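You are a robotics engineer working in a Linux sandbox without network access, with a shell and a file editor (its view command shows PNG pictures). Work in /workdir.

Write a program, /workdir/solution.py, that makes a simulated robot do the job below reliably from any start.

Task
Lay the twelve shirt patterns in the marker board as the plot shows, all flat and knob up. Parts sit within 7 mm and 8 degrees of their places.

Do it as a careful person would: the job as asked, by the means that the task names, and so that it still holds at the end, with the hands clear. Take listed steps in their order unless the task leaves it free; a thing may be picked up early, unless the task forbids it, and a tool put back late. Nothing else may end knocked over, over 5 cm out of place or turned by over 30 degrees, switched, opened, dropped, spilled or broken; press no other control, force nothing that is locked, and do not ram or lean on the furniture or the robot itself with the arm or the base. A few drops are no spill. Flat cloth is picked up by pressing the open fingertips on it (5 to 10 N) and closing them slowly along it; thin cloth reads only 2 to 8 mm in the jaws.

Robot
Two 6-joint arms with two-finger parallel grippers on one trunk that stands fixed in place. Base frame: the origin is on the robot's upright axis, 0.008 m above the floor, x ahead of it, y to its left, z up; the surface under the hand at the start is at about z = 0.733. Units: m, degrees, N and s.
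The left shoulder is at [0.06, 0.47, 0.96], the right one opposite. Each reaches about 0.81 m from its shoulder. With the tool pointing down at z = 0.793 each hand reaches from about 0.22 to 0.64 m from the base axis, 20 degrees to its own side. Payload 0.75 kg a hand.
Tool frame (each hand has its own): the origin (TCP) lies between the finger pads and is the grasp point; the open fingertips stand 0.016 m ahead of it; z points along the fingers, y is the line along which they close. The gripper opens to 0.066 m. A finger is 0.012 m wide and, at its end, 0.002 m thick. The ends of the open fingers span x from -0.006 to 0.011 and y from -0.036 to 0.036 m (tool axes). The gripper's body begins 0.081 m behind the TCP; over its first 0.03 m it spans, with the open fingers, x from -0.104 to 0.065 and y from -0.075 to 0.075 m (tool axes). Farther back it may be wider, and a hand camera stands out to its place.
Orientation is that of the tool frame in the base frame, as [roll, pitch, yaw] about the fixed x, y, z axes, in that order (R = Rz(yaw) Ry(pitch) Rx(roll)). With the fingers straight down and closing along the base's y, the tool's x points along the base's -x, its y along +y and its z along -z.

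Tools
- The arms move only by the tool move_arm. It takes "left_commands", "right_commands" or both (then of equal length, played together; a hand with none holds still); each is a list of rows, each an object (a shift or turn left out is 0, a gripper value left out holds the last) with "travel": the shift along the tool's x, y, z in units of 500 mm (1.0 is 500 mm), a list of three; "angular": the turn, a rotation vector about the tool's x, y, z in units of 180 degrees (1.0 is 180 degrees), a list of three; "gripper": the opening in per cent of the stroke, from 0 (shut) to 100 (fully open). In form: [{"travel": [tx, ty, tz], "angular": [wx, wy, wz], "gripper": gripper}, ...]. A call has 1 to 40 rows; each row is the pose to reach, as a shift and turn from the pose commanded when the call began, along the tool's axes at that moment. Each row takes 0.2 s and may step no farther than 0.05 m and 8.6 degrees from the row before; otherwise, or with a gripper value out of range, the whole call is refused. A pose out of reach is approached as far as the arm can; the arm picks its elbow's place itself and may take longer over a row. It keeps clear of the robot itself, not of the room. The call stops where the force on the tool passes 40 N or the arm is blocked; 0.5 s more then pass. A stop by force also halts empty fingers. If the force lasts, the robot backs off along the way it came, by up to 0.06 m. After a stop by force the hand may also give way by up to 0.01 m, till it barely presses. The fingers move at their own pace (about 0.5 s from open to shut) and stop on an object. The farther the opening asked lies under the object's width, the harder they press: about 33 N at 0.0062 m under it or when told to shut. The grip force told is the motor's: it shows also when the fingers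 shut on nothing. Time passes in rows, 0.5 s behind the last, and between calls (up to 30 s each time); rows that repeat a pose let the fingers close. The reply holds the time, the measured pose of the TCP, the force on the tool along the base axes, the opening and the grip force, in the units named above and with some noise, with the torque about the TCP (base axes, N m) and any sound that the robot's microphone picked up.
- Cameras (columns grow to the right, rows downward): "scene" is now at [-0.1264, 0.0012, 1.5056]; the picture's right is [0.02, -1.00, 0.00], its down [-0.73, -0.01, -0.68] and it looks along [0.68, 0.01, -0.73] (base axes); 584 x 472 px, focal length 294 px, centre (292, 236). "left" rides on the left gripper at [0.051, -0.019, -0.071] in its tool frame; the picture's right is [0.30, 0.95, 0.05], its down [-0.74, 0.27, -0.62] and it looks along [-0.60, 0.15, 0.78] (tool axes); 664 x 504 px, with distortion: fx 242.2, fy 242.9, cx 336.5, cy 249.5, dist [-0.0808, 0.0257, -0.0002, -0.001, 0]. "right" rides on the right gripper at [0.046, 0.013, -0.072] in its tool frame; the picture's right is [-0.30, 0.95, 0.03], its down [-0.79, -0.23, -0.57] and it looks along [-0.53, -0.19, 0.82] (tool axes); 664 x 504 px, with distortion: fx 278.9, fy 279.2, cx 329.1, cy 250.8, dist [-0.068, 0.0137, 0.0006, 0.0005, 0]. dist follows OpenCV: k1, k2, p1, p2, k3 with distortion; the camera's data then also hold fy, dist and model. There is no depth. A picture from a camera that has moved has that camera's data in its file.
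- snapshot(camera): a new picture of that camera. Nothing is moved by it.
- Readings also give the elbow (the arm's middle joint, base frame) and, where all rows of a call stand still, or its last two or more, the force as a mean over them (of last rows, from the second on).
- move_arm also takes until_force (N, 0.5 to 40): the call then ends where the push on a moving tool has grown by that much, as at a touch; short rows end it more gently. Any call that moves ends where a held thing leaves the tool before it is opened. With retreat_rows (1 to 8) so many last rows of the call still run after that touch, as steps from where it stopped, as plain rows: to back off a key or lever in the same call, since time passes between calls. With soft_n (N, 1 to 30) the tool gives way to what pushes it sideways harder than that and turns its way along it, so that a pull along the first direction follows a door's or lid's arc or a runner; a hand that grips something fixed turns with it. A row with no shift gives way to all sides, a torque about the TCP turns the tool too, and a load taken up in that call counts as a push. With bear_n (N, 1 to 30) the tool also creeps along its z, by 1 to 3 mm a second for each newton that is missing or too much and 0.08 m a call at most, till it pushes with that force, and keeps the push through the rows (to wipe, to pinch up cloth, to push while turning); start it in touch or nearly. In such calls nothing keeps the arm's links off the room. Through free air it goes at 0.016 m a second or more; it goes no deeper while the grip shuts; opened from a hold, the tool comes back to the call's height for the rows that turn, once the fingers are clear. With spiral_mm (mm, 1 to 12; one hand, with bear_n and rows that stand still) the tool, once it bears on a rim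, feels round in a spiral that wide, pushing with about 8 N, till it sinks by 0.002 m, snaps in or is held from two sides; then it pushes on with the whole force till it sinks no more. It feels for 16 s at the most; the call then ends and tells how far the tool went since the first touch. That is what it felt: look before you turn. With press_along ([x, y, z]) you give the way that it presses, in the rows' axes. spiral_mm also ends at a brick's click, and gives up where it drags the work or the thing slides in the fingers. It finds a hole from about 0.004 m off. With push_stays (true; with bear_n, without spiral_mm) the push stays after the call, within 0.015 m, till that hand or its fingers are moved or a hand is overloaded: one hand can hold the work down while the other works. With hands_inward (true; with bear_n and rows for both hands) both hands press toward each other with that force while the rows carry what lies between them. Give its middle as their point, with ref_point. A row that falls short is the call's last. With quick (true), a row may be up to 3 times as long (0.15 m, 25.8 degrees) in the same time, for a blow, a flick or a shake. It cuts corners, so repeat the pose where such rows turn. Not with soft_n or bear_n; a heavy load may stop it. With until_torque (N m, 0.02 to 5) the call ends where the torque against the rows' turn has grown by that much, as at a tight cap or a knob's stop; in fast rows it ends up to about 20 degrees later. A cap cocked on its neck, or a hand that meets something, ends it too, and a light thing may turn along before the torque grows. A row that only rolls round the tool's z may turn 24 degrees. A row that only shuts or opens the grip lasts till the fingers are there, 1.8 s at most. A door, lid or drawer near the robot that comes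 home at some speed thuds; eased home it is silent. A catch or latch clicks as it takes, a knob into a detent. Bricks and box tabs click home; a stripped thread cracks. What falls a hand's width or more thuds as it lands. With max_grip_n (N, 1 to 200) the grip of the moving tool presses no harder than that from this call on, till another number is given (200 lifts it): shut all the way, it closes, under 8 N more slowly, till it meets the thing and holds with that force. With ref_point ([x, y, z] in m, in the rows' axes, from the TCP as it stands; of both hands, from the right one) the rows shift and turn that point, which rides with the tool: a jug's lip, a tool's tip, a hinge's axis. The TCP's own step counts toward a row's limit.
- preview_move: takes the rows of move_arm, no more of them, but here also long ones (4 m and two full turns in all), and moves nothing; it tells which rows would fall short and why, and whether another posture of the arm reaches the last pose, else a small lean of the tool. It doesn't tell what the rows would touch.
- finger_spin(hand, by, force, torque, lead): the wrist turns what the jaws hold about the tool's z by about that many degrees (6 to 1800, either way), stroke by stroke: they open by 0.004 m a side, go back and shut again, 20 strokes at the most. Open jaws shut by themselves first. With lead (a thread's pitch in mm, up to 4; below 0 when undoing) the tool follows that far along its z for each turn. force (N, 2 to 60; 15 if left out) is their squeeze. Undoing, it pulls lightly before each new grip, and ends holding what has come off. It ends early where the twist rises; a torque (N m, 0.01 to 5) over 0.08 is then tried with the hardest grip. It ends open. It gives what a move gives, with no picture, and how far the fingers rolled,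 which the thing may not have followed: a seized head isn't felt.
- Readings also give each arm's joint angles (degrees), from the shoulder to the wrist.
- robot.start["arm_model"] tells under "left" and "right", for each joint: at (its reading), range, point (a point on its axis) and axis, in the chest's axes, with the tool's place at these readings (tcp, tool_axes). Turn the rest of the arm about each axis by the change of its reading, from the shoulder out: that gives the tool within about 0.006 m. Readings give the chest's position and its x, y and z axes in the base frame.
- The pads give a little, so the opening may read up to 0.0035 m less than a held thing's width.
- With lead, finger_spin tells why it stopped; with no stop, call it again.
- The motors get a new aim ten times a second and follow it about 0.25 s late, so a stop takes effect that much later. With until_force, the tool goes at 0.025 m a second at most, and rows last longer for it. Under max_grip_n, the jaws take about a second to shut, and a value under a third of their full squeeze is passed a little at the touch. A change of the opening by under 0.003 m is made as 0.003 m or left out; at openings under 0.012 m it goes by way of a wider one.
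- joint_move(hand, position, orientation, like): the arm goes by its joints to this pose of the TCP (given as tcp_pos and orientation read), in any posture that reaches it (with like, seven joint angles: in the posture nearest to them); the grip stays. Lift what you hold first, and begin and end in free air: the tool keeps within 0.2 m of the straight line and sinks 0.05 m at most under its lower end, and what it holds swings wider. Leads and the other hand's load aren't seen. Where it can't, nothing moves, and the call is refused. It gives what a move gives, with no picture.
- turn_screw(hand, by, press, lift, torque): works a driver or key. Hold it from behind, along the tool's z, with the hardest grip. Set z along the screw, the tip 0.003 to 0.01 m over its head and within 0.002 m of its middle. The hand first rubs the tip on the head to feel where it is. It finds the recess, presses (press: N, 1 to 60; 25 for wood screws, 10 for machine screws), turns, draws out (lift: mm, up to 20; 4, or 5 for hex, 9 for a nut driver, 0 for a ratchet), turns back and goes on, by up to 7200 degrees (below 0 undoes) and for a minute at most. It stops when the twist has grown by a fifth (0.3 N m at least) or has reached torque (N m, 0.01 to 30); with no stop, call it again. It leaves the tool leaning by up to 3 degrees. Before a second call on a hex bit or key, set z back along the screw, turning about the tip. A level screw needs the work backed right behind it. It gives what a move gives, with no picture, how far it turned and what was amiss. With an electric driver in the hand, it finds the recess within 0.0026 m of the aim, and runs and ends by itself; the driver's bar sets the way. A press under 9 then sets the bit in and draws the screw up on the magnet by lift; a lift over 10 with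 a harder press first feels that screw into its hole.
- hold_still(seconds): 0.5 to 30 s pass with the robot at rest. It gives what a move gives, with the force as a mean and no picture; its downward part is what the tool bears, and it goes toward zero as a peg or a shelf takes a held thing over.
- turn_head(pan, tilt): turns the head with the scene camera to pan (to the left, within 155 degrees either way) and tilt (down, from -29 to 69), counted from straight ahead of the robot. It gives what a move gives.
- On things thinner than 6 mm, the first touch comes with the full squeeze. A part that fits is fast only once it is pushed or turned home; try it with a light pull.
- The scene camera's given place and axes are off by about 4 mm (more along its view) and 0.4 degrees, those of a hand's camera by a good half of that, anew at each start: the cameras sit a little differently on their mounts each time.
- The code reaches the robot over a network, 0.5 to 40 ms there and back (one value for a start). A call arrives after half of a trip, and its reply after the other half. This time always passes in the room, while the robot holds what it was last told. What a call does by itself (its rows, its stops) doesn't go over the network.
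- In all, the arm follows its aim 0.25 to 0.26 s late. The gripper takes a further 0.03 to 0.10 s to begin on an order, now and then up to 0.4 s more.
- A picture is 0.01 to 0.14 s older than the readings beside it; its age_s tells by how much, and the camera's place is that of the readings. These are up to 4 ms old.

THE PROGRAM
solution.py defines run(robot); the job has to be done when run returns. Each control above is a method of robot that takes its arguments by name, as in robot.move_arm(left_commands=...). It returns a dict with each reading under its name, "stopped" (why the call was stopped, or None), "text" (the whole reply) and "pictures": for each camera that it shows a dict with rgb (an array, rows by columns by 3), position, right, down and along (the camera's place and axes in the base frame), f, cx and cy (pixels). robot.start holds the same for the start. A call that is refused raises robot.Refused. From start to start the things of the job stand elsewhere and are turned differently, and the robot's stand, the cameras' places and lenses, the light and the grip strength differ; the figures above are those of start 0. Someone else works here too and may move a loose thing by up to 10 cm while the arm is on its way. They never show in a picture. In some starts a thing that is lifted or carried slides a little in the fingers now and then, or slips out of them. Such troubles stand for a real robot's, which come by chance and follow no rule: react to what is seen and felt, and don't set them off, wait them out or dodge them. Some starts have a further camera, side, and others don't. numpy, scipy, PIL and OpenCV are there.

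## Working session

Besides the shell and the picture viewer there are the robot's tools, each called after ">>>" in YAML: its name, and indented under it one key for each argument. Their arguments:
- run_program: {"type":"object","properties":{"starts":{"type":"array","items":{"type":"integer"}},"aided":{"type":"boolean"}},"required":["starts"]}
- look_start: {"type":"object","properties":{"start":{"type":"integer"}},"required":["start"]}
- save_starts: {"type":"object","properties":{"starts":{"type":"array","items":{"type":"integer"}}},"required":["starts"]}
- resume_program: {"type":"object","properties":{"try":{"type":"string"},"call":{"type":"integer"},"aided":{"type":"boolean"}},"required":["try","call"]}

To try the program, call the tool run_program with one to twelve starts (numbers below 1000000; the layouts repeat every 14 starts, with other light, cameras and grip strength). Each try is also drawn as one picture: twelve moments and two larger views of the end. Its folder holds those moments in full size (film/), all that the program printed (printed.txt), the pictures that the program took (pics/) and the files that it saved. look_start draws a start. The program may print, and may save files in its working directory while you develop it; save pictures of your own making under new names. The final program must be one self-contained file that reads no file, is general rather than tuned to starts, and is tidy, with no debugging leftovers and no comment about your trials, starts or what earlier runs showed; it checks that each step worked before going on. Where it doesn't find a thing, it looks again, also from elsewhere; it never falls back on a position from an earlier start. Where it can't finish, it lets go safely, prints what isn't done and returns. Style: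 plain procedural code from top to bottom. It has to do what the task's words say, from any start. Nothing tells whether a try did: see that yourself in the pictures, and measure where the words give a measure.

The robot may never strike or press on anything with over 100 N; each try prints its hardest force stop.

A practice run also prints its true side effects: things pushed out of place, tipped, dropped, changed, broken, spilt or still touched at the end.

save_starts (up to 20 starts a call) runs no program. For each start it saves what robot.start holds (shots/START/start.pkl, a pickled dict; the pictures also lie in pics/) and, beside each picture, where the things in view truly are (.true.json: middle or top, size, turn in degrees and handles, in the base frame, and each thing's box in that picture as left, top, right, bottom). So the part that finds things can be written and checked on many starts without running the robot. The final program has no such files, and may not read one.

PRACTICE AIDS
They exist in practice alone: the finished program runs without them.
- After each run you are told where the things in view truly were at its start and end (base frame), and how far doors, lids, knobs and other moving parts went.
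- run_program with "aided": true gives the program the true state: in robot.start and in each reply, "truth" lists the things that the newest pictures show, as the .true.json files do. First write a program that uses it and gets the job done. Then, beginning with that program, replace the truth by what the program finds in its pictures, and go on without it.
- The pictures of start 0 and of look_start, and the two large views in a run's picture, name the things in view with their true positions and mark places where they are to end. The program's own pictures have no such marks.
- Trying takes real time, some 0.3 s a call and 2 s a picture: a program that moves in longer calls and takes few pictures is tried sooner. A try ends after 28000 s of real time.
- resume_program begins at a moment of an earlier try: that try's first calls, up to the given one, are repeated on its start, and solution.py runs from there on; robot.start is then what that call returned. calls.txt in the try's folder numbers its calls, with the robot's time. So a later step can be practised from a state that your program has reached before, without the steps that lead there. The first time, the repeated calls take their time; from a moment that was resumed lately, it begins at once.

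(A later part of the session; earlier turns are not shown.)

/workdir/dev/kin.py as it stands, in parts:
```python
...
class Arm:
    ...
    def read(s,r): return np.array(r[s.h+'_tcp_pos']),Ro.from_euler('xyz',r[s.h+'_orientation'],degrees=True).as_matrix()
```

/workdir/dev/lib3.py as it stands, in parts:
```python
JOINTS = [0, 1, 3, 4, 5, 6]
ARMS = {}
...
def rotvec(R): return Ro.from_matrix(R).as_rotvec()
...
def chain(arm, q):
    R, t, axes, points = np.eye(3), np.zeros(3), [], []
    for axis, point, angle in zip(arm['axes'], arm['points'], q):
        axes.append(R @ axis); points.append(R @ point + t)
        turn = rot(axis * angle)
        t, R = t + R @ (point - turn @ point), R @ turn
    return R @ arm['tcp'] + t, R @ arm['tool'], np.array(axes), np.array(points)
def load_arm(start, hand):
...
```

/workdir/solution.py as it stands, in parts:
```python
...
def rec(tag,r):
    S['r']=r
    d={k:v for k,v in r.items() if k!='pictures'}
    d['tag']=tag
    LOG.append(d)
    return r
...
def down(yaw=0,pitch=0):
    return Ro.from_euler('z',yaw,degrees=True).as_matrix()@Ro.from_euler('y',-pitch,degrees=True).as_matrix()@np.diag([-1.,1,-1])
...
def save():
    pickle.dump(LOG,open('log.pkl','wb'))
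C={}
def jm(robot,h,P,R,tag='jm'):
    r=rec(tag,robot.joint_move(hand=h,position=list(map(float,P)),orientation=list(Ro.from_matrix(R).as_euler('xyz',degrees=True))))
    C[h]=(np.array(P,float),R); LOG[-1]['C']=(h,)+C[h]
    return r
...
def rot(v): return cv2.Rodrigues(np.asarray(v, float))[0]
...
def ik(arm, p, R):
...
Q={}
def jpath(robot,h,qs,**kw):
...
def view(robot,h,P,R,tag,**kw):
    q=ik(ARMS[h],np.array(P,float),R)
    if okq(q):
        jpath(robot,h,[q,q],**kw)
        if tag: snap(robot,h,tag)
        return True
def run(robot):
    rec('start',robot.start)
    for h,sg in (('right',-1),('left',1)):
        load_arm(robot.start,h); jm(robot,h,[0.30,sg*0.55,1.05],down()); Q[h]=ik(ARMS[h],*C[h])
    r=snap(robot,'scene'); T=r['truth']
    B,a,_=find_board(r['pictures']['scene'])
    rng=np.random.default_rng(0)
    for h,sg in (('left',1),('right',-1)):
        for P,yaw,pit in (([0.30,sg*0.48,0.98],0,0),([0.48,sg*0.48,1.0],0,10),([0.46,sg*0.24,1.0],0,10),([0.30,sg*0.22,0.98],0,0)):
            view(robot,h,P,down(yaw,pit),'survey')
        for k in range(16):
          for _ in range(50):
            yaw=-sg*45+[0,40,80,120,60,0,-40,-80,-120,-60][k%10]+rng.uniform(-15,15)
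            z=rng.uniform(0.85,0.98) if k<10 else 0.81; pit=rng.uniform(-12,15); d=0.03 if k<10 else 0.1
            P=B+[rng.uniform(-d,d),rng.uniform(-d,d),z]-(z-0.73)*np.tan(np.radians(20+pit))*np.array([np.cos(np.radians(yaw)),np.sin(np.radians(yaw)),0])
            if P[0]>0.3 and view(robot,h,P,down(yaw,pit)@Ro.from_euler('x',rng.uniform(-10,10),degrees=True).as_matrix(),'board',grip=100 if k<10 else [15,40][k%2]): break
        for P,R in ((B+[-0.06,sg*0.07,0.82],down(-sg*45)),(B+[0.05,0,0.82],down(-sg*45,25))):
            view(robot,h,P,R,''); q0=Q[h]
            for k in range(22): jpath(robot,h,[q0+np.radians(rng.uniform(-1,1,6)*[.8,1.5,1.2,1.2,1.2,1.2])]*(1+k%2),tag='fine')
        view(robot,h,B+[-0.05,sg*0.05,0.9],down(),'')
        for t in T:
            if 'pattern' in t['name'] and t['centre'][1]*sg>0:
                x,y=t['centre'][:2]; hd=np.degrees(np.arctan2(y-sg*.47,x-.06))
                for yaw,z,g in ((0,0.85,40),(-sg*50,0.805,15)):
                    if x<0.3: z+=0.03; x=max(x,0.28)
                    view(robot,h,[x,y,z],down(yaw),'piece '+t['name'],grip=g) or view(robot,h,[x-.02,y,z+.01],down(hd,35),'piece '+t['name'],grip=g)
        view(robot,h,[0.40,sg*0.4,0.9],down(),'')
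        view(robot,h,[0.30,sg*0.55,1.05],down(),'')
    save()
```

>>> run_program:
  starts: [0,2,5,11]
  aided: true

```text
start 0: the program ran to its end; ended at 228 s after 223 calls; force stops 0; side effects: none; picture: runs/006_start0/film.png
truly, at the start (base frame, m): back pattern middle [0.524, 0.354, 0.742], turned -51.0 degrees; front pattern middle [0.236, -0.344, 0.742], turned -92.0 degrees; front pattern middle [0.57, -0.176, 0.742], turned -123.0 degrees; sleeve pattern middle [0.367, 0.337, 0.742], turned 97.0 degrees; sleeve pattern middle [0.35, -0.142, 0.742], turned 122.0 degrees; yoke pattern middle [0.274, 0.138, 0.742], turned -94.0 degrees; collar pattern middle [0.436, -0.407, 0.742], turned 104.0 degrees; collar stand pattern middle [0.494, -0.37, 0.742], turned -68.0 degrees; cuff pattern middle [0.627, 0.483, 0.742], turned -100.0 degrees; cuff pattern middle [0.276, 0.374, 0.742], turned 92.0 degrees; pocket pattern middle [0.425, 0.436, 0.742], turned 65.0 degrees; pocket pattern middle [0.301, 0.467, 0.742], turned -178.0 degrees
truly, at the end (base frame, m): back pattern middle [0.524, 0.354, 0.742], turned -51.0 degrees; front pattern middle [0.236, -0.344, 0.742], turned -92.0 degrees; front pattern middle [0.57, -0.176, 0.742], turned -123.0 degrees; sleeve pattern middle [0.367, 0.337, 0.742], turned 97.0 degrees; sleeve pattern middle [0.35, -0.142, 0.742], turned 122.0 degrees; yoke pattern middle [0.274, 0.138, 0.742], turned -94.0 degrees; collar pattern middle [0.436, -0.407, 0.742], turned 104.0 degrees; collar stand pattern middle [0.494, -0.37, 0.742], turned -68.0 degrees; cuff pattern middle [0.627, 0.483, 0.742], turned -100.0 degrees; cuff pattern middle [0.276, 0.374, 0.742], turned 92.0 degrees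; pocket pattern middle [0.425, 0.436, 0.742], turned 65.0 degrees; pocket pattern middle [0.301, 0.467, 0.742], turned -178.0 degrees; overlock thread cone middle [0.413, -0.78, 0.791], turned -95.0 degrees; cone dish middle [0.32, -0.773, 0.742], turned -95.0 degrees; overlock thread cone middle [0.406, -0.872, 0.791], turned -95.0 degrees; cone dish middle [0.312, -0.867, 0.742], turned -95.0 degrees

start 2: the program ran to its end; ended at 233 s after 227 calls; force stops 0; side effects: none; picture: runs/006_start2/film.png
truly, at the start (base frame, m): back pattern middle [0.592, -0.238, 0.745], turned 21.0 degrees; front pattern middle [0.325, -0.309, 0.745], turned -55.0 degrees; front pattern middle [0.316, 0.176, 0.745], turned 13.0 degrees; sleeve pattern middle [0.481, 0.294, 0.745], turned 22.0 degrees; sleeve pattern middle [0.46, -0.291, 0.745], turned -92.0 degrees; yoke pattern middle [0.222, 0.307, 0.745], turned 73.0 degrees; collar pattern middle [0.48, -0.4, 0.745], turned -151.0 degrees; collar stand pattern middle [0.751, -0.263, 0.745], turned 166.0 degrees; cuff pattern middle [0.2, 0.395, 0.745], turned 5.0 degrees; cuff pattern middle [0.422, 0.385, 0.745], turned 128.0 degrees; pocket pattern middle [0.251, 0.457, 0.745], turned 89.0 degrees; pocket pattern middle [0.562, 0.372, 0.745], turned -51.0 degrees
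truly, at the end (base frame, m): back pattern middle [0.592, -0.238, 0.745], turned 21.0 degrees; front pattern middle [0.325, -0.309, 0.745], turned -55.0 degrees; front pattern middle [0.316, 0.176, 0.745], turned 13.0 degrees; sleeve pattern middle [0.481, 0.294, 0.745], turned 22.0 degrees; sleeve pattern middle [0.46, -0.291, 0.745], turned -92.0 degrees; yoke pattern middle [0.222, 0.307, 0.745], turned 73.0 degrees; collar pattern middle [0.48, -0.4, 0.745], turned -151.0 degrees; collar stand pattern middle [0.751, -0.263, 0.745], turned 166.0 degrees; cuff pattern middle [0.422, 0.385, 0.745], turned 128.0 degrees; pocket pattern middle [0.251, 0.457, 0.745], turned 89.0 degrees; pocket pattern middle [0.562, 0.372, 0.745], turned -51.0 degrees

start 5: the program ran to its end; ended at 214 s after 219 calls; force stops 0; side effects: none; picture: runs/006_start5/film.png
truly, at the start (base frame, m): back pattern middle [0.48, 0.337, 0.746], turned 115.0 degrees; front pattern middle [0.581, -0.323, 0.746], turned 78.0 degrees; front pattern middle [0.298, 0.14, 0.746], turned 10.0 degrees; sleeve pattern middle [0.318, -0.296, 0.746], turned 91.0 degrees; sleeve pattern middle [0.438, -0.404, 0.746], turned -96.0 degrees; yoke pattern middle [0.593, -0.467, 0.746], turned -21.0 degrees; collar pattern middle [0.261, 0.024, 0.746], turned 85.0 degrees; collar stand pattern middle [0.471, -0.573, 0.746], turned 89.0 degrees; cuff pattern middle [0.565, 0.124, 0.746], turned -103.0 degrees; cuff pattern middle [0.708, 0.196, 0.746], turned 131.0 degrees; pocket pattern middle [0.494, 0.183, 0.746], turned -116.0 degrees; pocket pattern middle [0.293, 0.287, 0.746], turned 8.0 degrees
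truly, at the end (base frame, m): back pattern middle [0.48, 0.337, 0.746], turned 115.0 degrees; front pattern middle [0.581, -0.323, 0.746], turned 78.0 degrees; front pattern middle [0.298, 0.14, 0.746], turned 10.0 degrees; sleeve pattern middle [0.318, -0.296, 0.746], turned 91.0 degrees; sleeve pattern middle [0.438, -0.404, 0.746], turned -96.0 degrees; yoke pattern middle [0.593, -0.467, 0.746], turned -21.0 degrees; collar pattern middle [0.261, 0.024, 0.746], turned 85.0 degrees; collar stand pattern middle [0.471, -0.573, 0.746], turned 89.0 degrees; cuff pattern middle [0.565, 0.124, 0.746], turned -103.0 degrees; cuff pattern middle [0.708, 0.196, 0.746], turned 131.0 degrees; pocket pattern middle [0.494, 0.183, 0.746], turned -116.0 degrees; pocket pattern middle [0.293, 0.287, 0.746], turned 8.0 degrees

start 11: the program ran to its end; ended at 210 s after 210 calls; force stops 0; side effects: none; picture: runs/006_start11/film.png
truly, at the start (base frame, m): back pattern middle [0.587, 0.395, 0.74], turned 164.0 degrees; front pattern middle [0.386, 0.328, 0.74], turned 97.0 degrees; front pattern middle [0.345, -0.171, 0.74], turned 104.0 degrees; sleeve pattern middle [0.388, -0.392, 0.74], turned -138.0 degrees; sleeve pattern middle [0.474, -0.158, 0.74], turned 147.0 degrees; yoke pattern middle [0.645, -0.136, 0.74], turned -67.0 degrees; collar pattern middle [0.299, 0.368, 0.74], turned 98.0 degrees; collar stand pattern middle [0.718, -0.355, 0.74], turned -68.0 degrees; cuff pattern middle [0.667, 0.207, 0.74], turned -27.0 degrees; cuff pattern middle [0.473, 0.654, 0.74], turned -117.0 degrees; pocket pattern middle [0.346, 0.468, 0.74], turned -102.0 degrees; pocket pattern middle [0.425, 0.444, 0.74], turned -65.0 degrees
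truly, at the end (base frame, m): back pattern middle [0.587, 0.395, 0.74], turned 164.0 degrees; front pattern middle [0.386, 0.328, 0.74], turned 97.0 degrees; front pattern middle [0.345, -0.171, 0.74], turned 104.0 degrees; sleeve pattern middle [0.388, -0.392, 0.74], turned -138.0 degrees; sleeve pattern middle [0.474, -0.158, 0.74], turned 147.0 degrees; yoke pattern middle [0.645, -0.136, 0.74], turned -67.0 degrees; collar pattern middle [0.299, 0.368, 0.74], turned 98.0 degrees; collar stand pattern middle [0.718, -0.355, 0.74], turned -68.0 degrees; cuff pattern middle [0.667, 0.207, 0.74], turned -27.0 degrees; cuff pattern middle [0.473, 0.654, 0.74], turned -117.0 degrees; pocket pattern middle [0.346, 0.468, 0.74], turned -102.0 degrees; pocket pattern middle [0.425, 0.444, 0.74], turned -65.0 degrees; cone dish middle [0.47, -0.75, 0.74], turned -88.0 degrees; overlock thread cone middle [0.564, -0.746, 0.79], turned -88.0 degrees
```

```bash
cd /workdir/dev && cat > t10.py <<'E'
import pickle
for f in ('lib0','lib1','lib2','lib3'): exec(open(f'/workdir/dev/{f}.py').read())
from scipy.optimize import least_squares
np.set_printoptions(precision=2,suppress=True,linewidth=200,sign=' ')
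def qread(h,r):
    a=ARMS[h]; q=np.radians(r[h+'_joint angles'])[JOINTS]; p,R,A,P=chain(a,q)
    Je=np.cross(A,P[2]-P).T*[1,1,0,0,0,0]
    J=np.vstack([np.eye(6)/5e-4,np.cross(A,p-P).T/1e-4,A.T/7e-4,Je/7e-5])
    e=np.r_[np.zeros(6),(r[h+'_tcp_pos']-p)/1e-4,rotvec(Ro.from_euler('xyz',r[h+'_orientation'],degrees=True).as_matrix()@R.T)/7e-4,(r[h+'_elbow']-P[2])/7e-5]
    d=np.linalg.lstsq(J,e,rcond=None)[0]; RES.append(e-J@d)
    return q+d
RES=[]
def torque(a,q):
    p,R,A,P=chain(a,q)
    ms=[(0.8,(P[1]+P[2])/2,2),(0.7,(P[2]+P[4])/2,4),(0.9,P[4]+(p-P[4])*.45-R[:,0]*.01,6)]
    return np.array([sum(m*9.81*np.cross(c-P[j],[0,0,-1])@A[j] for m,c,n in ms if j<n) for j in range(6)])
if __name__=='__main__':
  rows=[]
  for s in (0,2,5,11):
    L=pickle.load(open(f'../runs/006_start{s}/log.pkl','rb'))
    for h in ('left','right'):
        load_arm(L[0],h); M=[l for l in L if 'qc' in l and l['C'][0]==h]
        qc=np.degrees([l['qc'] for l in M]); qm=np.degrees([qread(h,l) for l in M]); T=np.array([torque(ARMS[h],np.radians(q)) for q in qm]); fine=np.array([l['tag']=='fine' for l in M])[1:]
        out=[];row=[]
        for j in range(6):
            def res(x):
                u=qc[1:,j]+x[0]*T[1:,j]; f=x[1]+x[2]*abs(T[1:,j]); return np.r_[np.clip(qm[:-1,j],u-f,u+f)-qm[1:,j],x*.02]
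            r=least_squares(res,[.2,.2,0],loss='soft_l1',f_scale=.05); out.append(np.r_[r.x,np.std(r.fun[:-3][fine]),np.std(r.fun[:-3][~fine])])
            im=np.full((220,300,3),255,'u1'); cv2.line(im,(0,110),(300,110),(200,)*3); cv2.line(im,(150,0),(150,220),(200,)*3); cv2.rectangle(im,(0,0),(299,219),(0,0,0))
            u=qc[1:,j]+r.x[0]*T[1:,j]
            for a,b,fi in zip(u-qm[:-1,j],u-qm[1:,j],fine): cv2.circle(im,(int(150+np.clip(a,-2.8,2.8)*50),int(110-b*100)),2,(0,0,255) if fi else (255,0,0),-1)
            row.append(im)
        print(s,h,*out); rows.append(np.hstack(row))
  print(np.std(RES,0))
  cv2.imwrite('a.png',np.vstack(rows[:4]))
E
python3 t10.py
```

```text
0 left [ 0.    0.12  0.    0.09  0.13] [ 0.15  0.19  0.09  0.08  0.13] [ 0.11  0.35  0.01  0.16  0.22] [ 0.82  0.11 -0.25  0.2   0.12] [ 0.49  0.26 -0.3   0.2   0.21] [-0.11  0.21 -1.28  0.24  0.25]
0 right [ 0.    0.08  0.    0.12  0.13] [ 0.14  0.04  0.1   0.17  0.24] [ 0.16  0.19  0.04  0.34  0.4 ] [-0.16  0.15  0.25  0.12  0.14] [-0.28  0.19 -0.36  0.26  0.27] [ 1.14  0.13 -0.37  0.16  0.23]
2 left [ 0.    0.14  0.    0.08  0.13] [ 0.15  0.07  0.09  0.1   0.17] [ 0.13  0.69 -0.11  0.23  0.3 ] [ 0.51  0.15  0.08  0.13  0.13] [ 0.38  0.22  0.08  0.2   0.23] [ 2.29  0.2   2.5   0.17  0.16]
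2 right [ 0.    0.08  0.    0.09  0.12] [ 0.14 -0.08  0.12  0.1   0.15] [ 0.16 -0.09  0.13  0.26  0.28] [ 0.34  0.13  0.42  0.15  0.15] [ 0.35  0.18  0.17  0.22  0.2 ] [ 2.8   0.17  1.67  0.15  0.2 ]
5 left [ 0.    0.08  0.    0.11  0.16] [ 0.16  0.36  0.07  0.24  0.31] [ 0.16  0.33  0.05  0.52  0.54] [ 0.9   0.15 -0.34  0.13  0.18] [-0.15  0.24  0.8   0.34  0.36] [ 1.17  0.13  3.25  0.17  0.24]
5 right [ 0.    0.13  0.    0.14  0.2 ] [ 0.15 -0.21  0.14  0.13  0.27] [ 0.13 -0.3   0.21  0.22  0.4 ] [-0.24  0.12  1.68  0.17  0.14] [ 0.2   0.31 -0.5   0.23  0.31] [ 4.83  0.15  1.19  0.26  0.22]
11 left [ 0.   -0.01  0.    0.13  0.16] [ 0.15  0.12  0.09  0.09  0.19] [ 0.11  0.52 -0.05  0.13  0.32] [ 0.58  0.21 -0.39  0.2   0.14] [ 0.55  0.15  0.07  0.15  0.29] [-3.42  0.17 -0.99  0.22  0.22]
11 right [ 0.    0.13  0.    0.06  0.13] [ 0.15  0.06  0.1   0.08  0.22] [ 0.15  0.58 -0.04  0.2   0.4 ] [ 1.01  0.15 -1.25  0.16  0.12] [ 0.28  0.11  0.33  0.19  0.25] [ 0.09  0.2  -1.89  0.2   0.22]
[ 1.27  1.57  1.46  1.02  0.73  0.63  1.3   1.26  1.45  0.92  0.88  1.15  3.35  3.73  3.2 ]
```

View /workdir/dev/a.png

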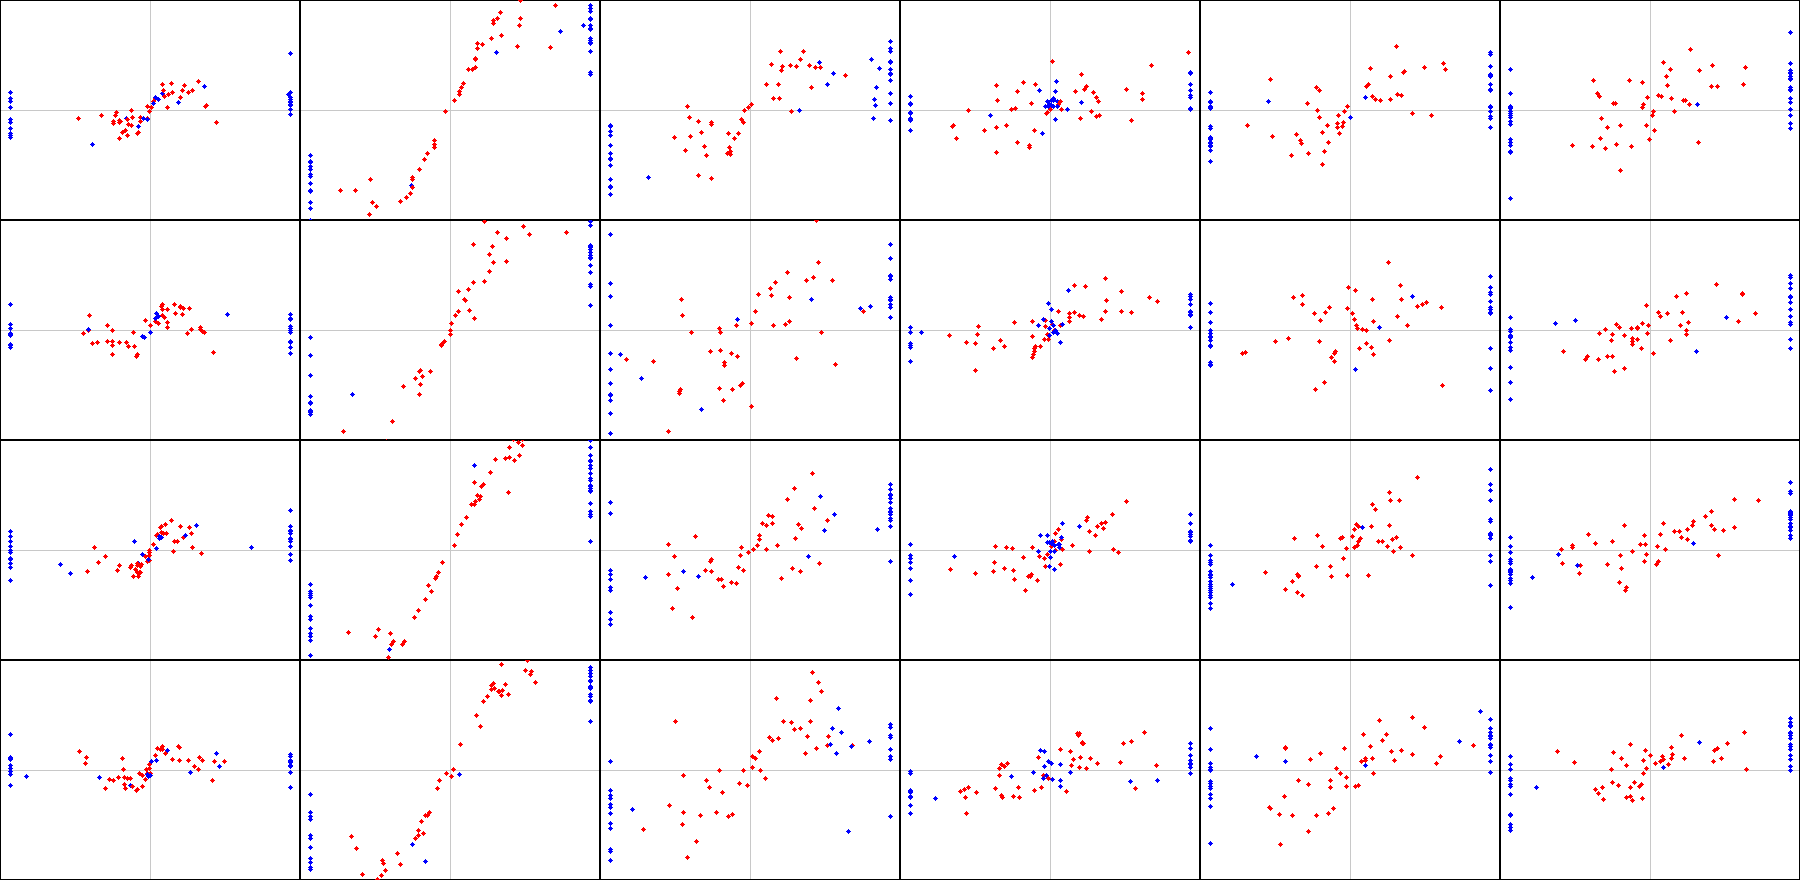

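```bash
cd /workdir
cat > dev/t11.py <<'E'
from t10 import *
for s in (0,5):
    L=pickle.load(open(f'../runs/006_start{s}/log.pkl','rb'))
    for h in ('left','right'):
        load_arm(L[0],h); a=ARMS[h]; M=[l for l in L if 'qc' in l and l['C'][0]==h]; E=[]; RES.clear()
        for k,l in zip(M,M[1:]):
            if l['tag']!='fine': continue
            q0=qread(h,k); q1=qread(h,l); T=torque(a,q0); u=l['qc']+np.radians([0,.147,.14,.4,.4,0]*T); f=np.radians([.13,.1,.3,.15,.2,.17]+np.array([0,.1,.03,0,0,0])*abs(T))
            p,R=chain(a,np.clip(q0,u-f,u+f))[:2]; p1,R1=chain(a,q1)[:2]; H=rot([0,0,q0[0]*a['axes'][0,2]])
            E.append(np.r_[(p1-p)@H*1e3,np.degrees(rotvec(R1@R.T))@H])
        E=np.array(E); print(s,h,E[:22].std(0),E[22:].std(0),'resid',np.mean(RES,0)[[6,7,8,12,13,14]],np.std(RES,0)[[6,7,8,12,13,14]])
print({tuple(l['chest position']) for l in M})
E
cd dev; python3 t11.py; cd ..
python3 - <<'E'
s=open('/workdir/solution.py').read()
t=open('/workdir/dev/t10.py').read()
s=s[:s.index('def run(robot)')]+t[t.index('def qread'):t.index("if __name__")].replace('7e-5','3e-4')+'''
def run(robot):
    rec('start',robot.start)
    for h,sg in (('right',-1),('left',1)):
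        load_arm(robot.start,h); jm(robot,h,[0.30,sg*0.55,1.05],down()); Q[h]=ik(ARMS[h],*C[h])
    rng=np.random.default_rng(0)
    for h,sg in (('left',1),('right',-1)):
        a=ARMS[h]
        P=np.array([0.45,sg*0.1,0.82]); R=down(-sg*45,10)
        view(robot,h,P,R,''); q0=Q[h]
        for j in (0,1,2,4,5):
            for d in [1]*22+[-1]*22:
                jpath(robot,h,[Q[h]+np.radians(np.eye(6)[j]*d*[.05,.15,.09,0,.1,.1][j])],tag='ramp%d'%j)
        for k in range(24):
            q=q0+np.radians(rng.uniform(-1,1,6)*[.8,1.5,1.2,1.2,1.2,1.2])
            jpath(robot,h,[Q[h]+(q-Q[h])*t for t in (.3,.55,.75,.88,.96,1,1)],tag='fine')
        view(robot,h,[0.30,sg*0.55,1.05],down(),'')
    save()
'''
open('/workdir/solution.py','w').write(s)
E
```

```text
0 left [ 0.74  0.46  0.63  0.1   0.14  0.19] [ 0.75  0.87  0.89  0.15  0.19  0.15] resid [-0.48  0.18 -0.67 -1.24  0.86 -0.01] [ 1.33  1.35  1.45  4.09  3.67  3.05]
0 right [ 0.69  0.96  0.95  0.12  0.15  0.14] [ 0.89  1.32  1.94  0.11  0.3   0.13] resid [-0.21 -0.23 -0.19 -0.85 -0.27  0.31] [ 1.35  1.39  1.41  3.59  3.63  2.46]
5 left [ 1.53  1.09  2.43  0.16  0.32  0.12] [ 1.06  0.91  1.32  0.09  0.22  0.13] resid [-0.36  0.3  -0.3  -1.07  2.03 -0.43] [ 1.23  1.37  1.63  3.19  4.25  2.71]
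5 right [ 1.16  1.19  1.34  0.11  0.26  0.13] [ 0.89  1.03  1.14  0.11  0.2   0.14] resid [-0.33 -0.11  0.61  0.93  1.17 -0.25] [ 1.11  1.54  1.69  3.31  2.9   2.76]
{(-0.0, -0.0001, 0.96)}
```

>>> run_program:
  starts: [5]
  aided: true

```text
start 5: the program ran to its end; ended at 429 s after 494 calls; force stops 0; side effects: none; picture: runs/007_start5/film.png
truly, at the start (base frame, m): back pattern middle [0.48, 0.337, 0.746], turned 115.0 degrees; front pattern middle [0.581, -0.323, 0.746], turned 78.0 degrees; front pattern middle [0.298, 0.14, 0.746], turned 10.0 degrees; sleeve pattern middle [0.318, -0.296, 0.746], turned 91.0 degrees; sleeve pattern middle [0.438, -0.404, 0.746], turned -96.0 degrees; yoke pattern middle [0.593, -0.467, 0.746], turned -21.0 degrees; collar pattern middle [0.261, 0.024, 0.746], turned 85.0 degrees; collar stand pattern middle [0.471, -0.573, 0.746], turned 89.0 degrees; cuff pattern middle [0.565, 0.124, 0.746], turned -103.0 degrees; cuff pattern middle [0.708, 0.196, 0.746], turned 131.0 degrees; pocket pattern middle [0.494, 0.183, 0.746], turned -116.0 degrees; pocket pattern middle [0.293, 0.287, 0.746], turned 8.0 degrees
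truly, at the end (base frame, m): back pattern middle [0.48, 0.337, 0.746], turned 115.0 degrees; front pattern middle [0.581, -0.323, 0.746], turned 78.0 degrees; front pattern middle [0.298, 0.14, 0.746], turned 10.0 degrees; sleeve pattern middle [0.318, -0.296, 0.746], turned 91.0 degrees; sleeve pattern middle [0.438, -0.404, 0.746], turned -96.0 degrees; yoke pattern middle [0.593, -0.467, 0.746], turned -21.0 degrees; collar pattern middle [0.261, 0.024, 0.746], turned 85.0 degrees; collar stand pattern middle [0.471, -0.573, 0.746], turned 89.0 degrees; cuff pattern middle [0.565, 0.124, 0.746], turned -103.0 degrees; cuff pattern middle [0.708, 0.196, 0.746], turned 131.0 degrees; pocket pattern middle [0.494, 0.183, 0.746], turned -116.0 degrees; pocket pattern middle [0.293, 0.287, 0.746], turned 8.0 degrees
```

```bash
cd /workdir/dev && sed -i 's/7e-5/3e-4/g' t10.py && cat > t11.py <<'E'
from t10 import *
L=pickle.load(open(f'../runs/007_start5/log.pkl','rb')); rows=[]
for h in ('left','right'):
    load_arm(L[0],h); a=ARMS[h]; M=[l for l in L if 'qc' in l and l['C'][0]==h]; E=[]
    for k,l in zip(M,M[1:]):
        if l['tag']!='fine': continue
        q0=qread(h,k); q1=qread(h,l); T=torque(a,q0); u=l['qc']+np.radians([0,.147,.14,.4,.4,0]*T); f=np.radians([.2,.2,.45,.15,.25,.17]+np.array([0,.1,.03,0,0,0])*abs(T))
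        p,R=chain(a,np.clip(q0,u-f,u+f))[:2]; p1,R1=chain(a,q1)[:2]; H=rot([0,0,q0[0]*a['axes'][0,2]])
        E.append(np.r_[(p1-p)@H*1e3,np.degrees(rotvec(R1@R.T))@H])
    print(h,np.std(E,0)); row=[]
    for j in (0,1,2,4,5):
        X=[l for l in M if l['tag']=='ramp%d'%j]; qc=np.degrees([l['qc'] for l in X]); qm=np.degrees([qread(h,l) for l in X])
        im=np.full((420,370,3),255,'u1'); cv2.rectangle(im,(0,0),(369,419),(0,0,0)); sc=110 if j else 250
        for d,c in [(qc[:,j]-qc[0,j],(170,170,170))]+[(qm[:,i]-qm[0,i],[(0,0,255),(0,160,0),(255,0,0),(0,200,200),(200,0,200),(0,0,0)][i]) for i in range(6)]:
            cv2.polylines(im,[np.stack([8+np.arange(44)*8,360-d*sc],1).astype('i4')],False,c,1,16)
        row.append(im)
    rows.append(np.hstack(row))
cv2.imwrite('a.png',np.vstack(rows))
E
python3 t11.py
```

```text
left [ 1.92  0.58  2.09  0.13  0.32  0.16]
right [ 1.72  0.82  1.62  0.11  0.34  0.15]
```

View /workdir/dev/a.png

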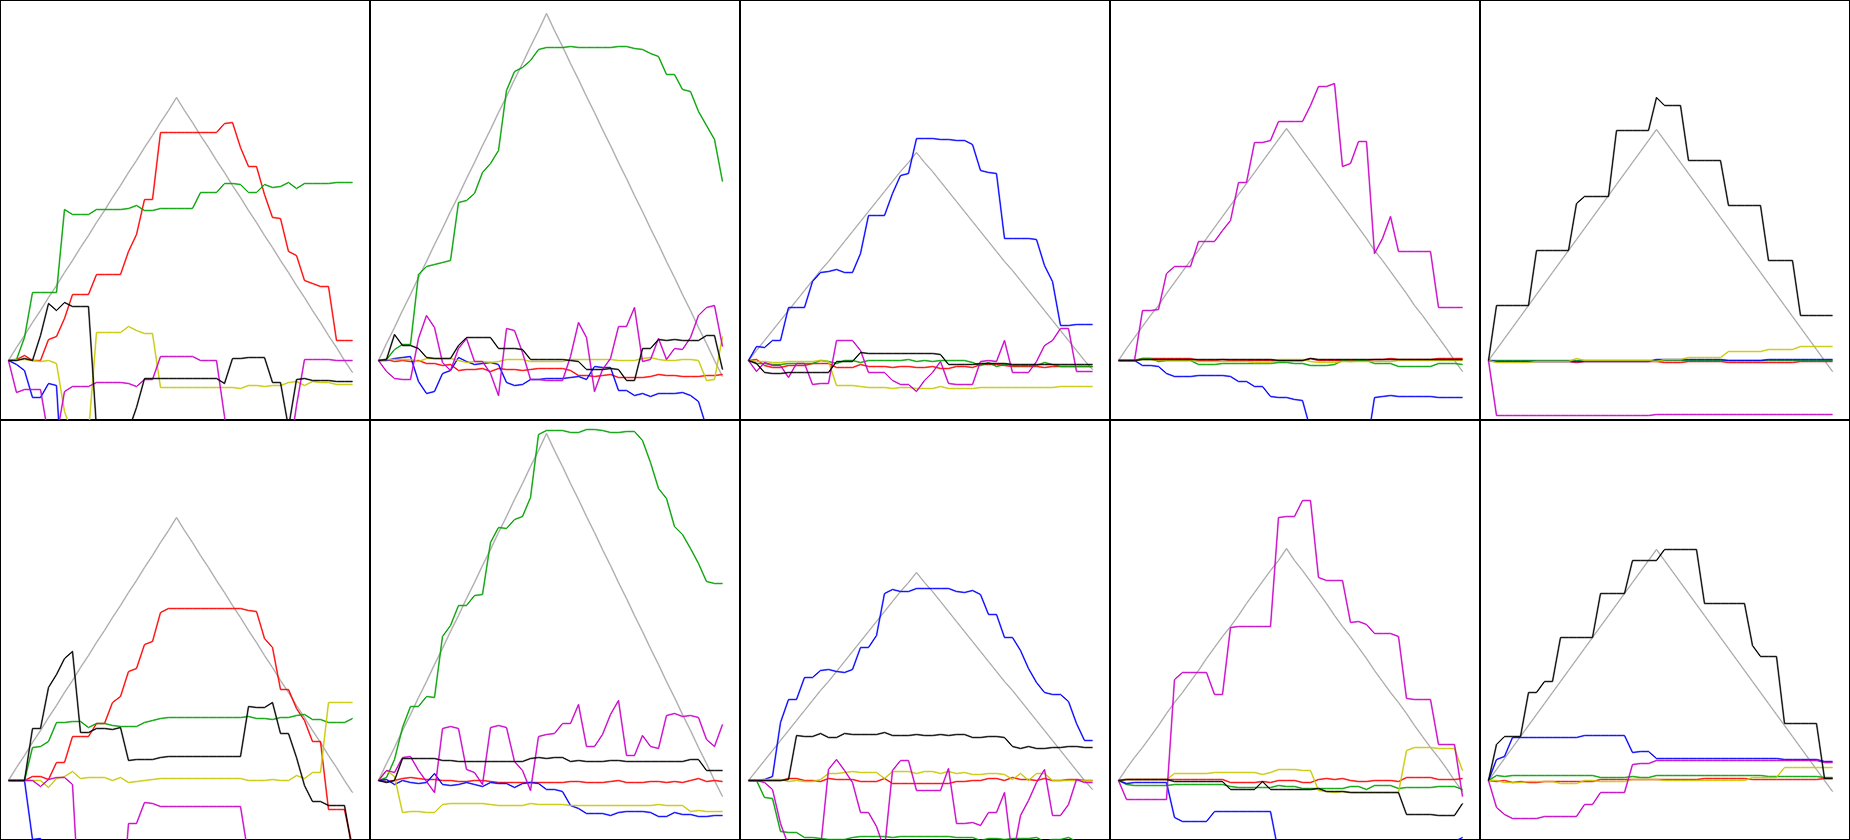

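```bash
cd /workdir/dev && cat > t11.py <<'E'
from t10 import *
L=pickle.load(open(f'../runs/007_start5/log.pkl','rb')); rows=[]
for h,tag,n in (('left','ramp0',30),('right','ramp2',20)):
    load_arm(L[0],h); a=ARMS[h]; M=[l for l in L if 'qc' in l and l['C'][0]==h and l['tag']==tag]
    for l in M[:n]:
        q=qread(h,l); p,R=chain(a,q)[:2]; H=rot([0,0,q[0]*a['axes'][0,2]])
        print((p-l['C'][1])@H*1e3,np.degrees(rotvec(R@l['C'][2].T))@H,np.degrees(q-l['qc']),(np.array(l[h+'_force'])@H).round(0))
    print()
E
python3 t11.py
```

```text
[-7.69 -0.99 -5.36] [-0.07  1.31  0.04] [ 0.09 -0.14  1.25  0.05  0.19  0.11] [-6. -0.  1.]
[-7.14 -0.53 -5.21] [-0.07  1.16  0.09] [ 0.04 -0.13  1.24  0.06  0.06  0.11] [-4.  0.  2.]
[-7.27 -0.21 -5.91] [-0.07  1.24  0.13] [ 0.01 -0.05  1.21  0.05  0.07  0.11] [-7.  1.  2.]
[-7.09  0.46 -7.02] [-0.06  1.31  0.19] [-0.06  0.13  1.1   0.05  0.07  0.11] [-6.  1.  1.]
[-7.08  0.93 -7.02] [-0.07  1.31  0.34] [-0.11  0.13  1.1   0.05  0.07  0.21] [-5.  1.  1.]
[-6.75  0.61 -7.19] [-0.1   1.17  0.43] [-0.08  0.13  1.16  0.05 -0.12  0.33] [-5.  1.  2.]
[-6.7   0.99 -7.18] [-0.09  1.17  0.44] [-0.12  0.14  1.15  0.04 -0.12  0.31] [-3. -1.  2.]
[-5.08  1.29 -7.66] [ 0.08  1.16  0.35] [-0.09  0.47  0.63 -0.15  0.06  0.34] [-6.  1.  1.]
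[-5.14  1.13 -7.54] [ 0.16  1.17  0.25] [-0.05  0.45  0.64 -0.24  0.08  0.32] [-5. -0.  1.]
[-5.14  1.6  -7.54] [ 0.16  1.17  0.3 ] [-0.1   0.45  0.64 -0.24  0.08  0.32] [-5.  0.  1.]
[-5.14  2.06 -7.54] [ 0.16  1.17  0.35] [-0.15  0.45  0.64 -0.24  0.08  0.32] [-2.  0.  0.]
[-5.35  0.67 -7.82] [-0.12  1.22  0.03] [-0.12  0.47  0.65  0.17  0.1  -0.17] [-5.  0.  1.]
[-5.35  1.14 -7.82] [-0.12  1.22  0.08] [-0.17  0.47  0.65  0.17  0.1  -0.17] [-6. -0.  1.]
[-5.35  1.61 -7.82] [-0.12  1.22  0.13] [-0.22  0.47  0.65  0.17  0.1  -0.17] [-3. -0.  2.]
[-5.35  2.08 -7.82] [-0.12  1.22  0.18] [-0.27  0.47  0.65  0.17  0.1  -0.17] [-4.  0.  1.]
[-5.32  1.61 -7.81] [-0.13  1.21  0.14] [-0.23  0.47  0.65  0.19  0.1  -0.17] [-7.  0.  1.]
[-5.25  1.47 -7.88] [-0.14  1.21  0.21] [-0.21  0.48  0.64  0.17  0.08 -0.08] [-6. -0.  0.]
[-5.46  0.66 -7.85] [-0.15  1.24  0.22] [-0.12  0.46  0.67  0.16  0.11  0.03] [-7.  0.  1.]
[-5.46  1.13 -7.85] [-0.15  1.24  0.27] [-0.17  0.46  0.67  0.16  0.11  0.03] [-3.  0.  1.]
[-5.21 -0.32 -7.44] [ 0.04  1.24 -0.04] [ 0.05  0.47  0.57 -0.05  0.2   0.03] [-7.  0.  1.]
[-5.21  0.14 -7.44] [ 0.04  1.24  0.01] [ 0.    0.47  0.57 -0.05  0.2   0.03] [-7.  0.  1.]
[-5.2   0.61 -7.44] [ 0.04  1.24  0.06] [-0.05  0.47  0.57 -0.05  0.2   0.03] [-7.  0.  1.]
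[-5.21  0.14 -7.44] [ 0.04  1.24  0.01] [ 0.    0.47  0.57 -0.05  0.2   0.03] [-5.  1.  0.]
[-5.21 -0.32 -7.44] [ 0.04  1.24 -0.04] [ 0.05  0.47  0.57 -0.05  0.2   0.03] [-4.  1.  2.]
[-5.21 -0.79 -7.94] [ 0.04  1.27 -0.09] [ 0.1   0.53  0.55 -0.05  0.19  0.03] [-6.  0.  0.]
[-5.21 -1.26 -7.94] [ 0.04  1.27 -0.14] [ 0.15  0.53  0.55 -0.05  0.19  0.03] [-4.  1.  0.]
[-5.21 -1.73 -7.94] [ 0.04  1.27 -0.19] [ 0.2   0.53  0.55 -0.05  0.19  0.03] [-4.  0.  1.]
[-4.41 -2.54 -8.05] [ 0.04  1.06 -0.3 ] [ 0.29  0.57  0.53 -0.05 -0.04  0.01] [ 0. -0.  2.]
[-3.71 -3.01 -7.95] [ 0.03  0.86 -0.25] [ 0.34  0.57  0.53 -0.06 -0.24  0.11] [ 2. -1.  2.]
[-4.   -2.57 -8.1 ] [ 0.03  0.92 -0.21] [ 0.29  0.57  0.56 -0.06 -0.21  0.11] [ 3. -0.  1.]

[ -8.26  -0.5  -22.93] [-0.15  2.8   0.33] [-0.02  2.35  0.19 -0.12  0.27 -0.29] [ 2.  0. -3.]
[ -7.73  -0.5  -22.46] [-0.15  2.71  0.33] [-0.02  2.35  0.1  -0.12  0.27 -0.29] [ 6.  0. -3.]
[ -6.69  -0.52 -20.49] [-0.14  2.44  0.32] [-0.02  2.18  0.01 -0.12  0.25 -0.29] [ 8. -0. -3.]
[ -6.1   -0.52 -20.08] [-0.14  2.31  0.32] [-0.02  2.18 -0.05 -0.12  0.18 -0.29] [ 7.  0. -2.]
[ -6.62  -0.51 -19.13] [-0.15  2.09  0.33] [-0.02  1.88  0.35 -0.12 -0.13 -0.29] [ 9.  0. -3.]
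[ -6.64  -0.42 -19.57] [-0.16  2.01  0.34] [-0.    1.87  0.47 -0.14 -0.33 -0.28] [ 9.  0. -2.]
[ -6.11  -0.41 -19.1 ] [-0.1   1.92 -0.06] [-0.01  1.87  0.38 -0.13 -0.33  0.11] [ 5. -0. -3.]
[ -6.73  -0.59 -19.23] [-0.1   2.   -0.07] [-0.02  1.83  0.49 -0.13 -0.32  0.11] [ 9. -0. -4.]
[ -6.2   -0.59 -18.77] [-0.1   1.91 -0.07] [-0.02  1.83  0.4  -0.13 -0.32  0.11] [ 6.  1. -3.]
[ -5.89  -0.62 -18.48] [-0.08  1.83 -0.11] [-0.03  1.82  0.37 -0.12 -0.35  0.14] [ 8.  0. -2.]
[ -7.85  -0.25 -18.25] [-0.04  2.45 -0.07] [-0.01  1.8   0.29 -0.06  0.36  0.1 ] [-3. -1. -3.]
[ -7.53  -0.26 -17.77] [-0.04  2.44 -0.07] [-0.01  1.81  0.18 -0.07  0.45  0.1 ] [-2. -0. -3.]
[ -6.6   -0.28 -17.21] [-0.03  2.24 -0.12] [-0.02  1.8   0.09 -0.05  0.35  0.13] [ 5.  0. -2.]
[ -5.88  -0.27 -17.  ] [-0.02  2.09 -0.12] [-0.02  1.83  0.02 -0.05  0.24  0.13] [ 8. -0. -2.]
[ -5.66  -0.4  -17.47] [-0.03  1.93 -0.12] [-0.03  1.83  0.13 -0.05 -0.03  0.12] [ 8. -1. -1.]
[ -5.12  -0.4  -17.01] [-0.03  1.84 -0.12] [-0.03  1.83  0.04 -0.05 -0.03  0.12] [ 8. -1. -2.]
[ -4.8   -0.4  -17.02] [-0.03  1.73 -0.12] [-0.03  1.83  0.06 -0.05 -0.16  0.12] [ 8. -0. -2.]
[ -5.89  -0.36 -18.35] [-0.08  1.82 -0.09] [-0.01  1.83  0.35 -0.11 -0.36  0.14] [ 8.  1. -4.]
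[ -8.09  -0.55 -18.32] [-0.02  2.48 -0.14] [-0.05  1.82  0.3  -0.04  0.35  0.11] [-2.  0. -3.]
[ -7.78  -0.56 -17.92] [-0.02  2.47 -0.14] [-0.05  1.84  0.19 -0.04  0.44  0.11] [ 2. -1. -1.]
```

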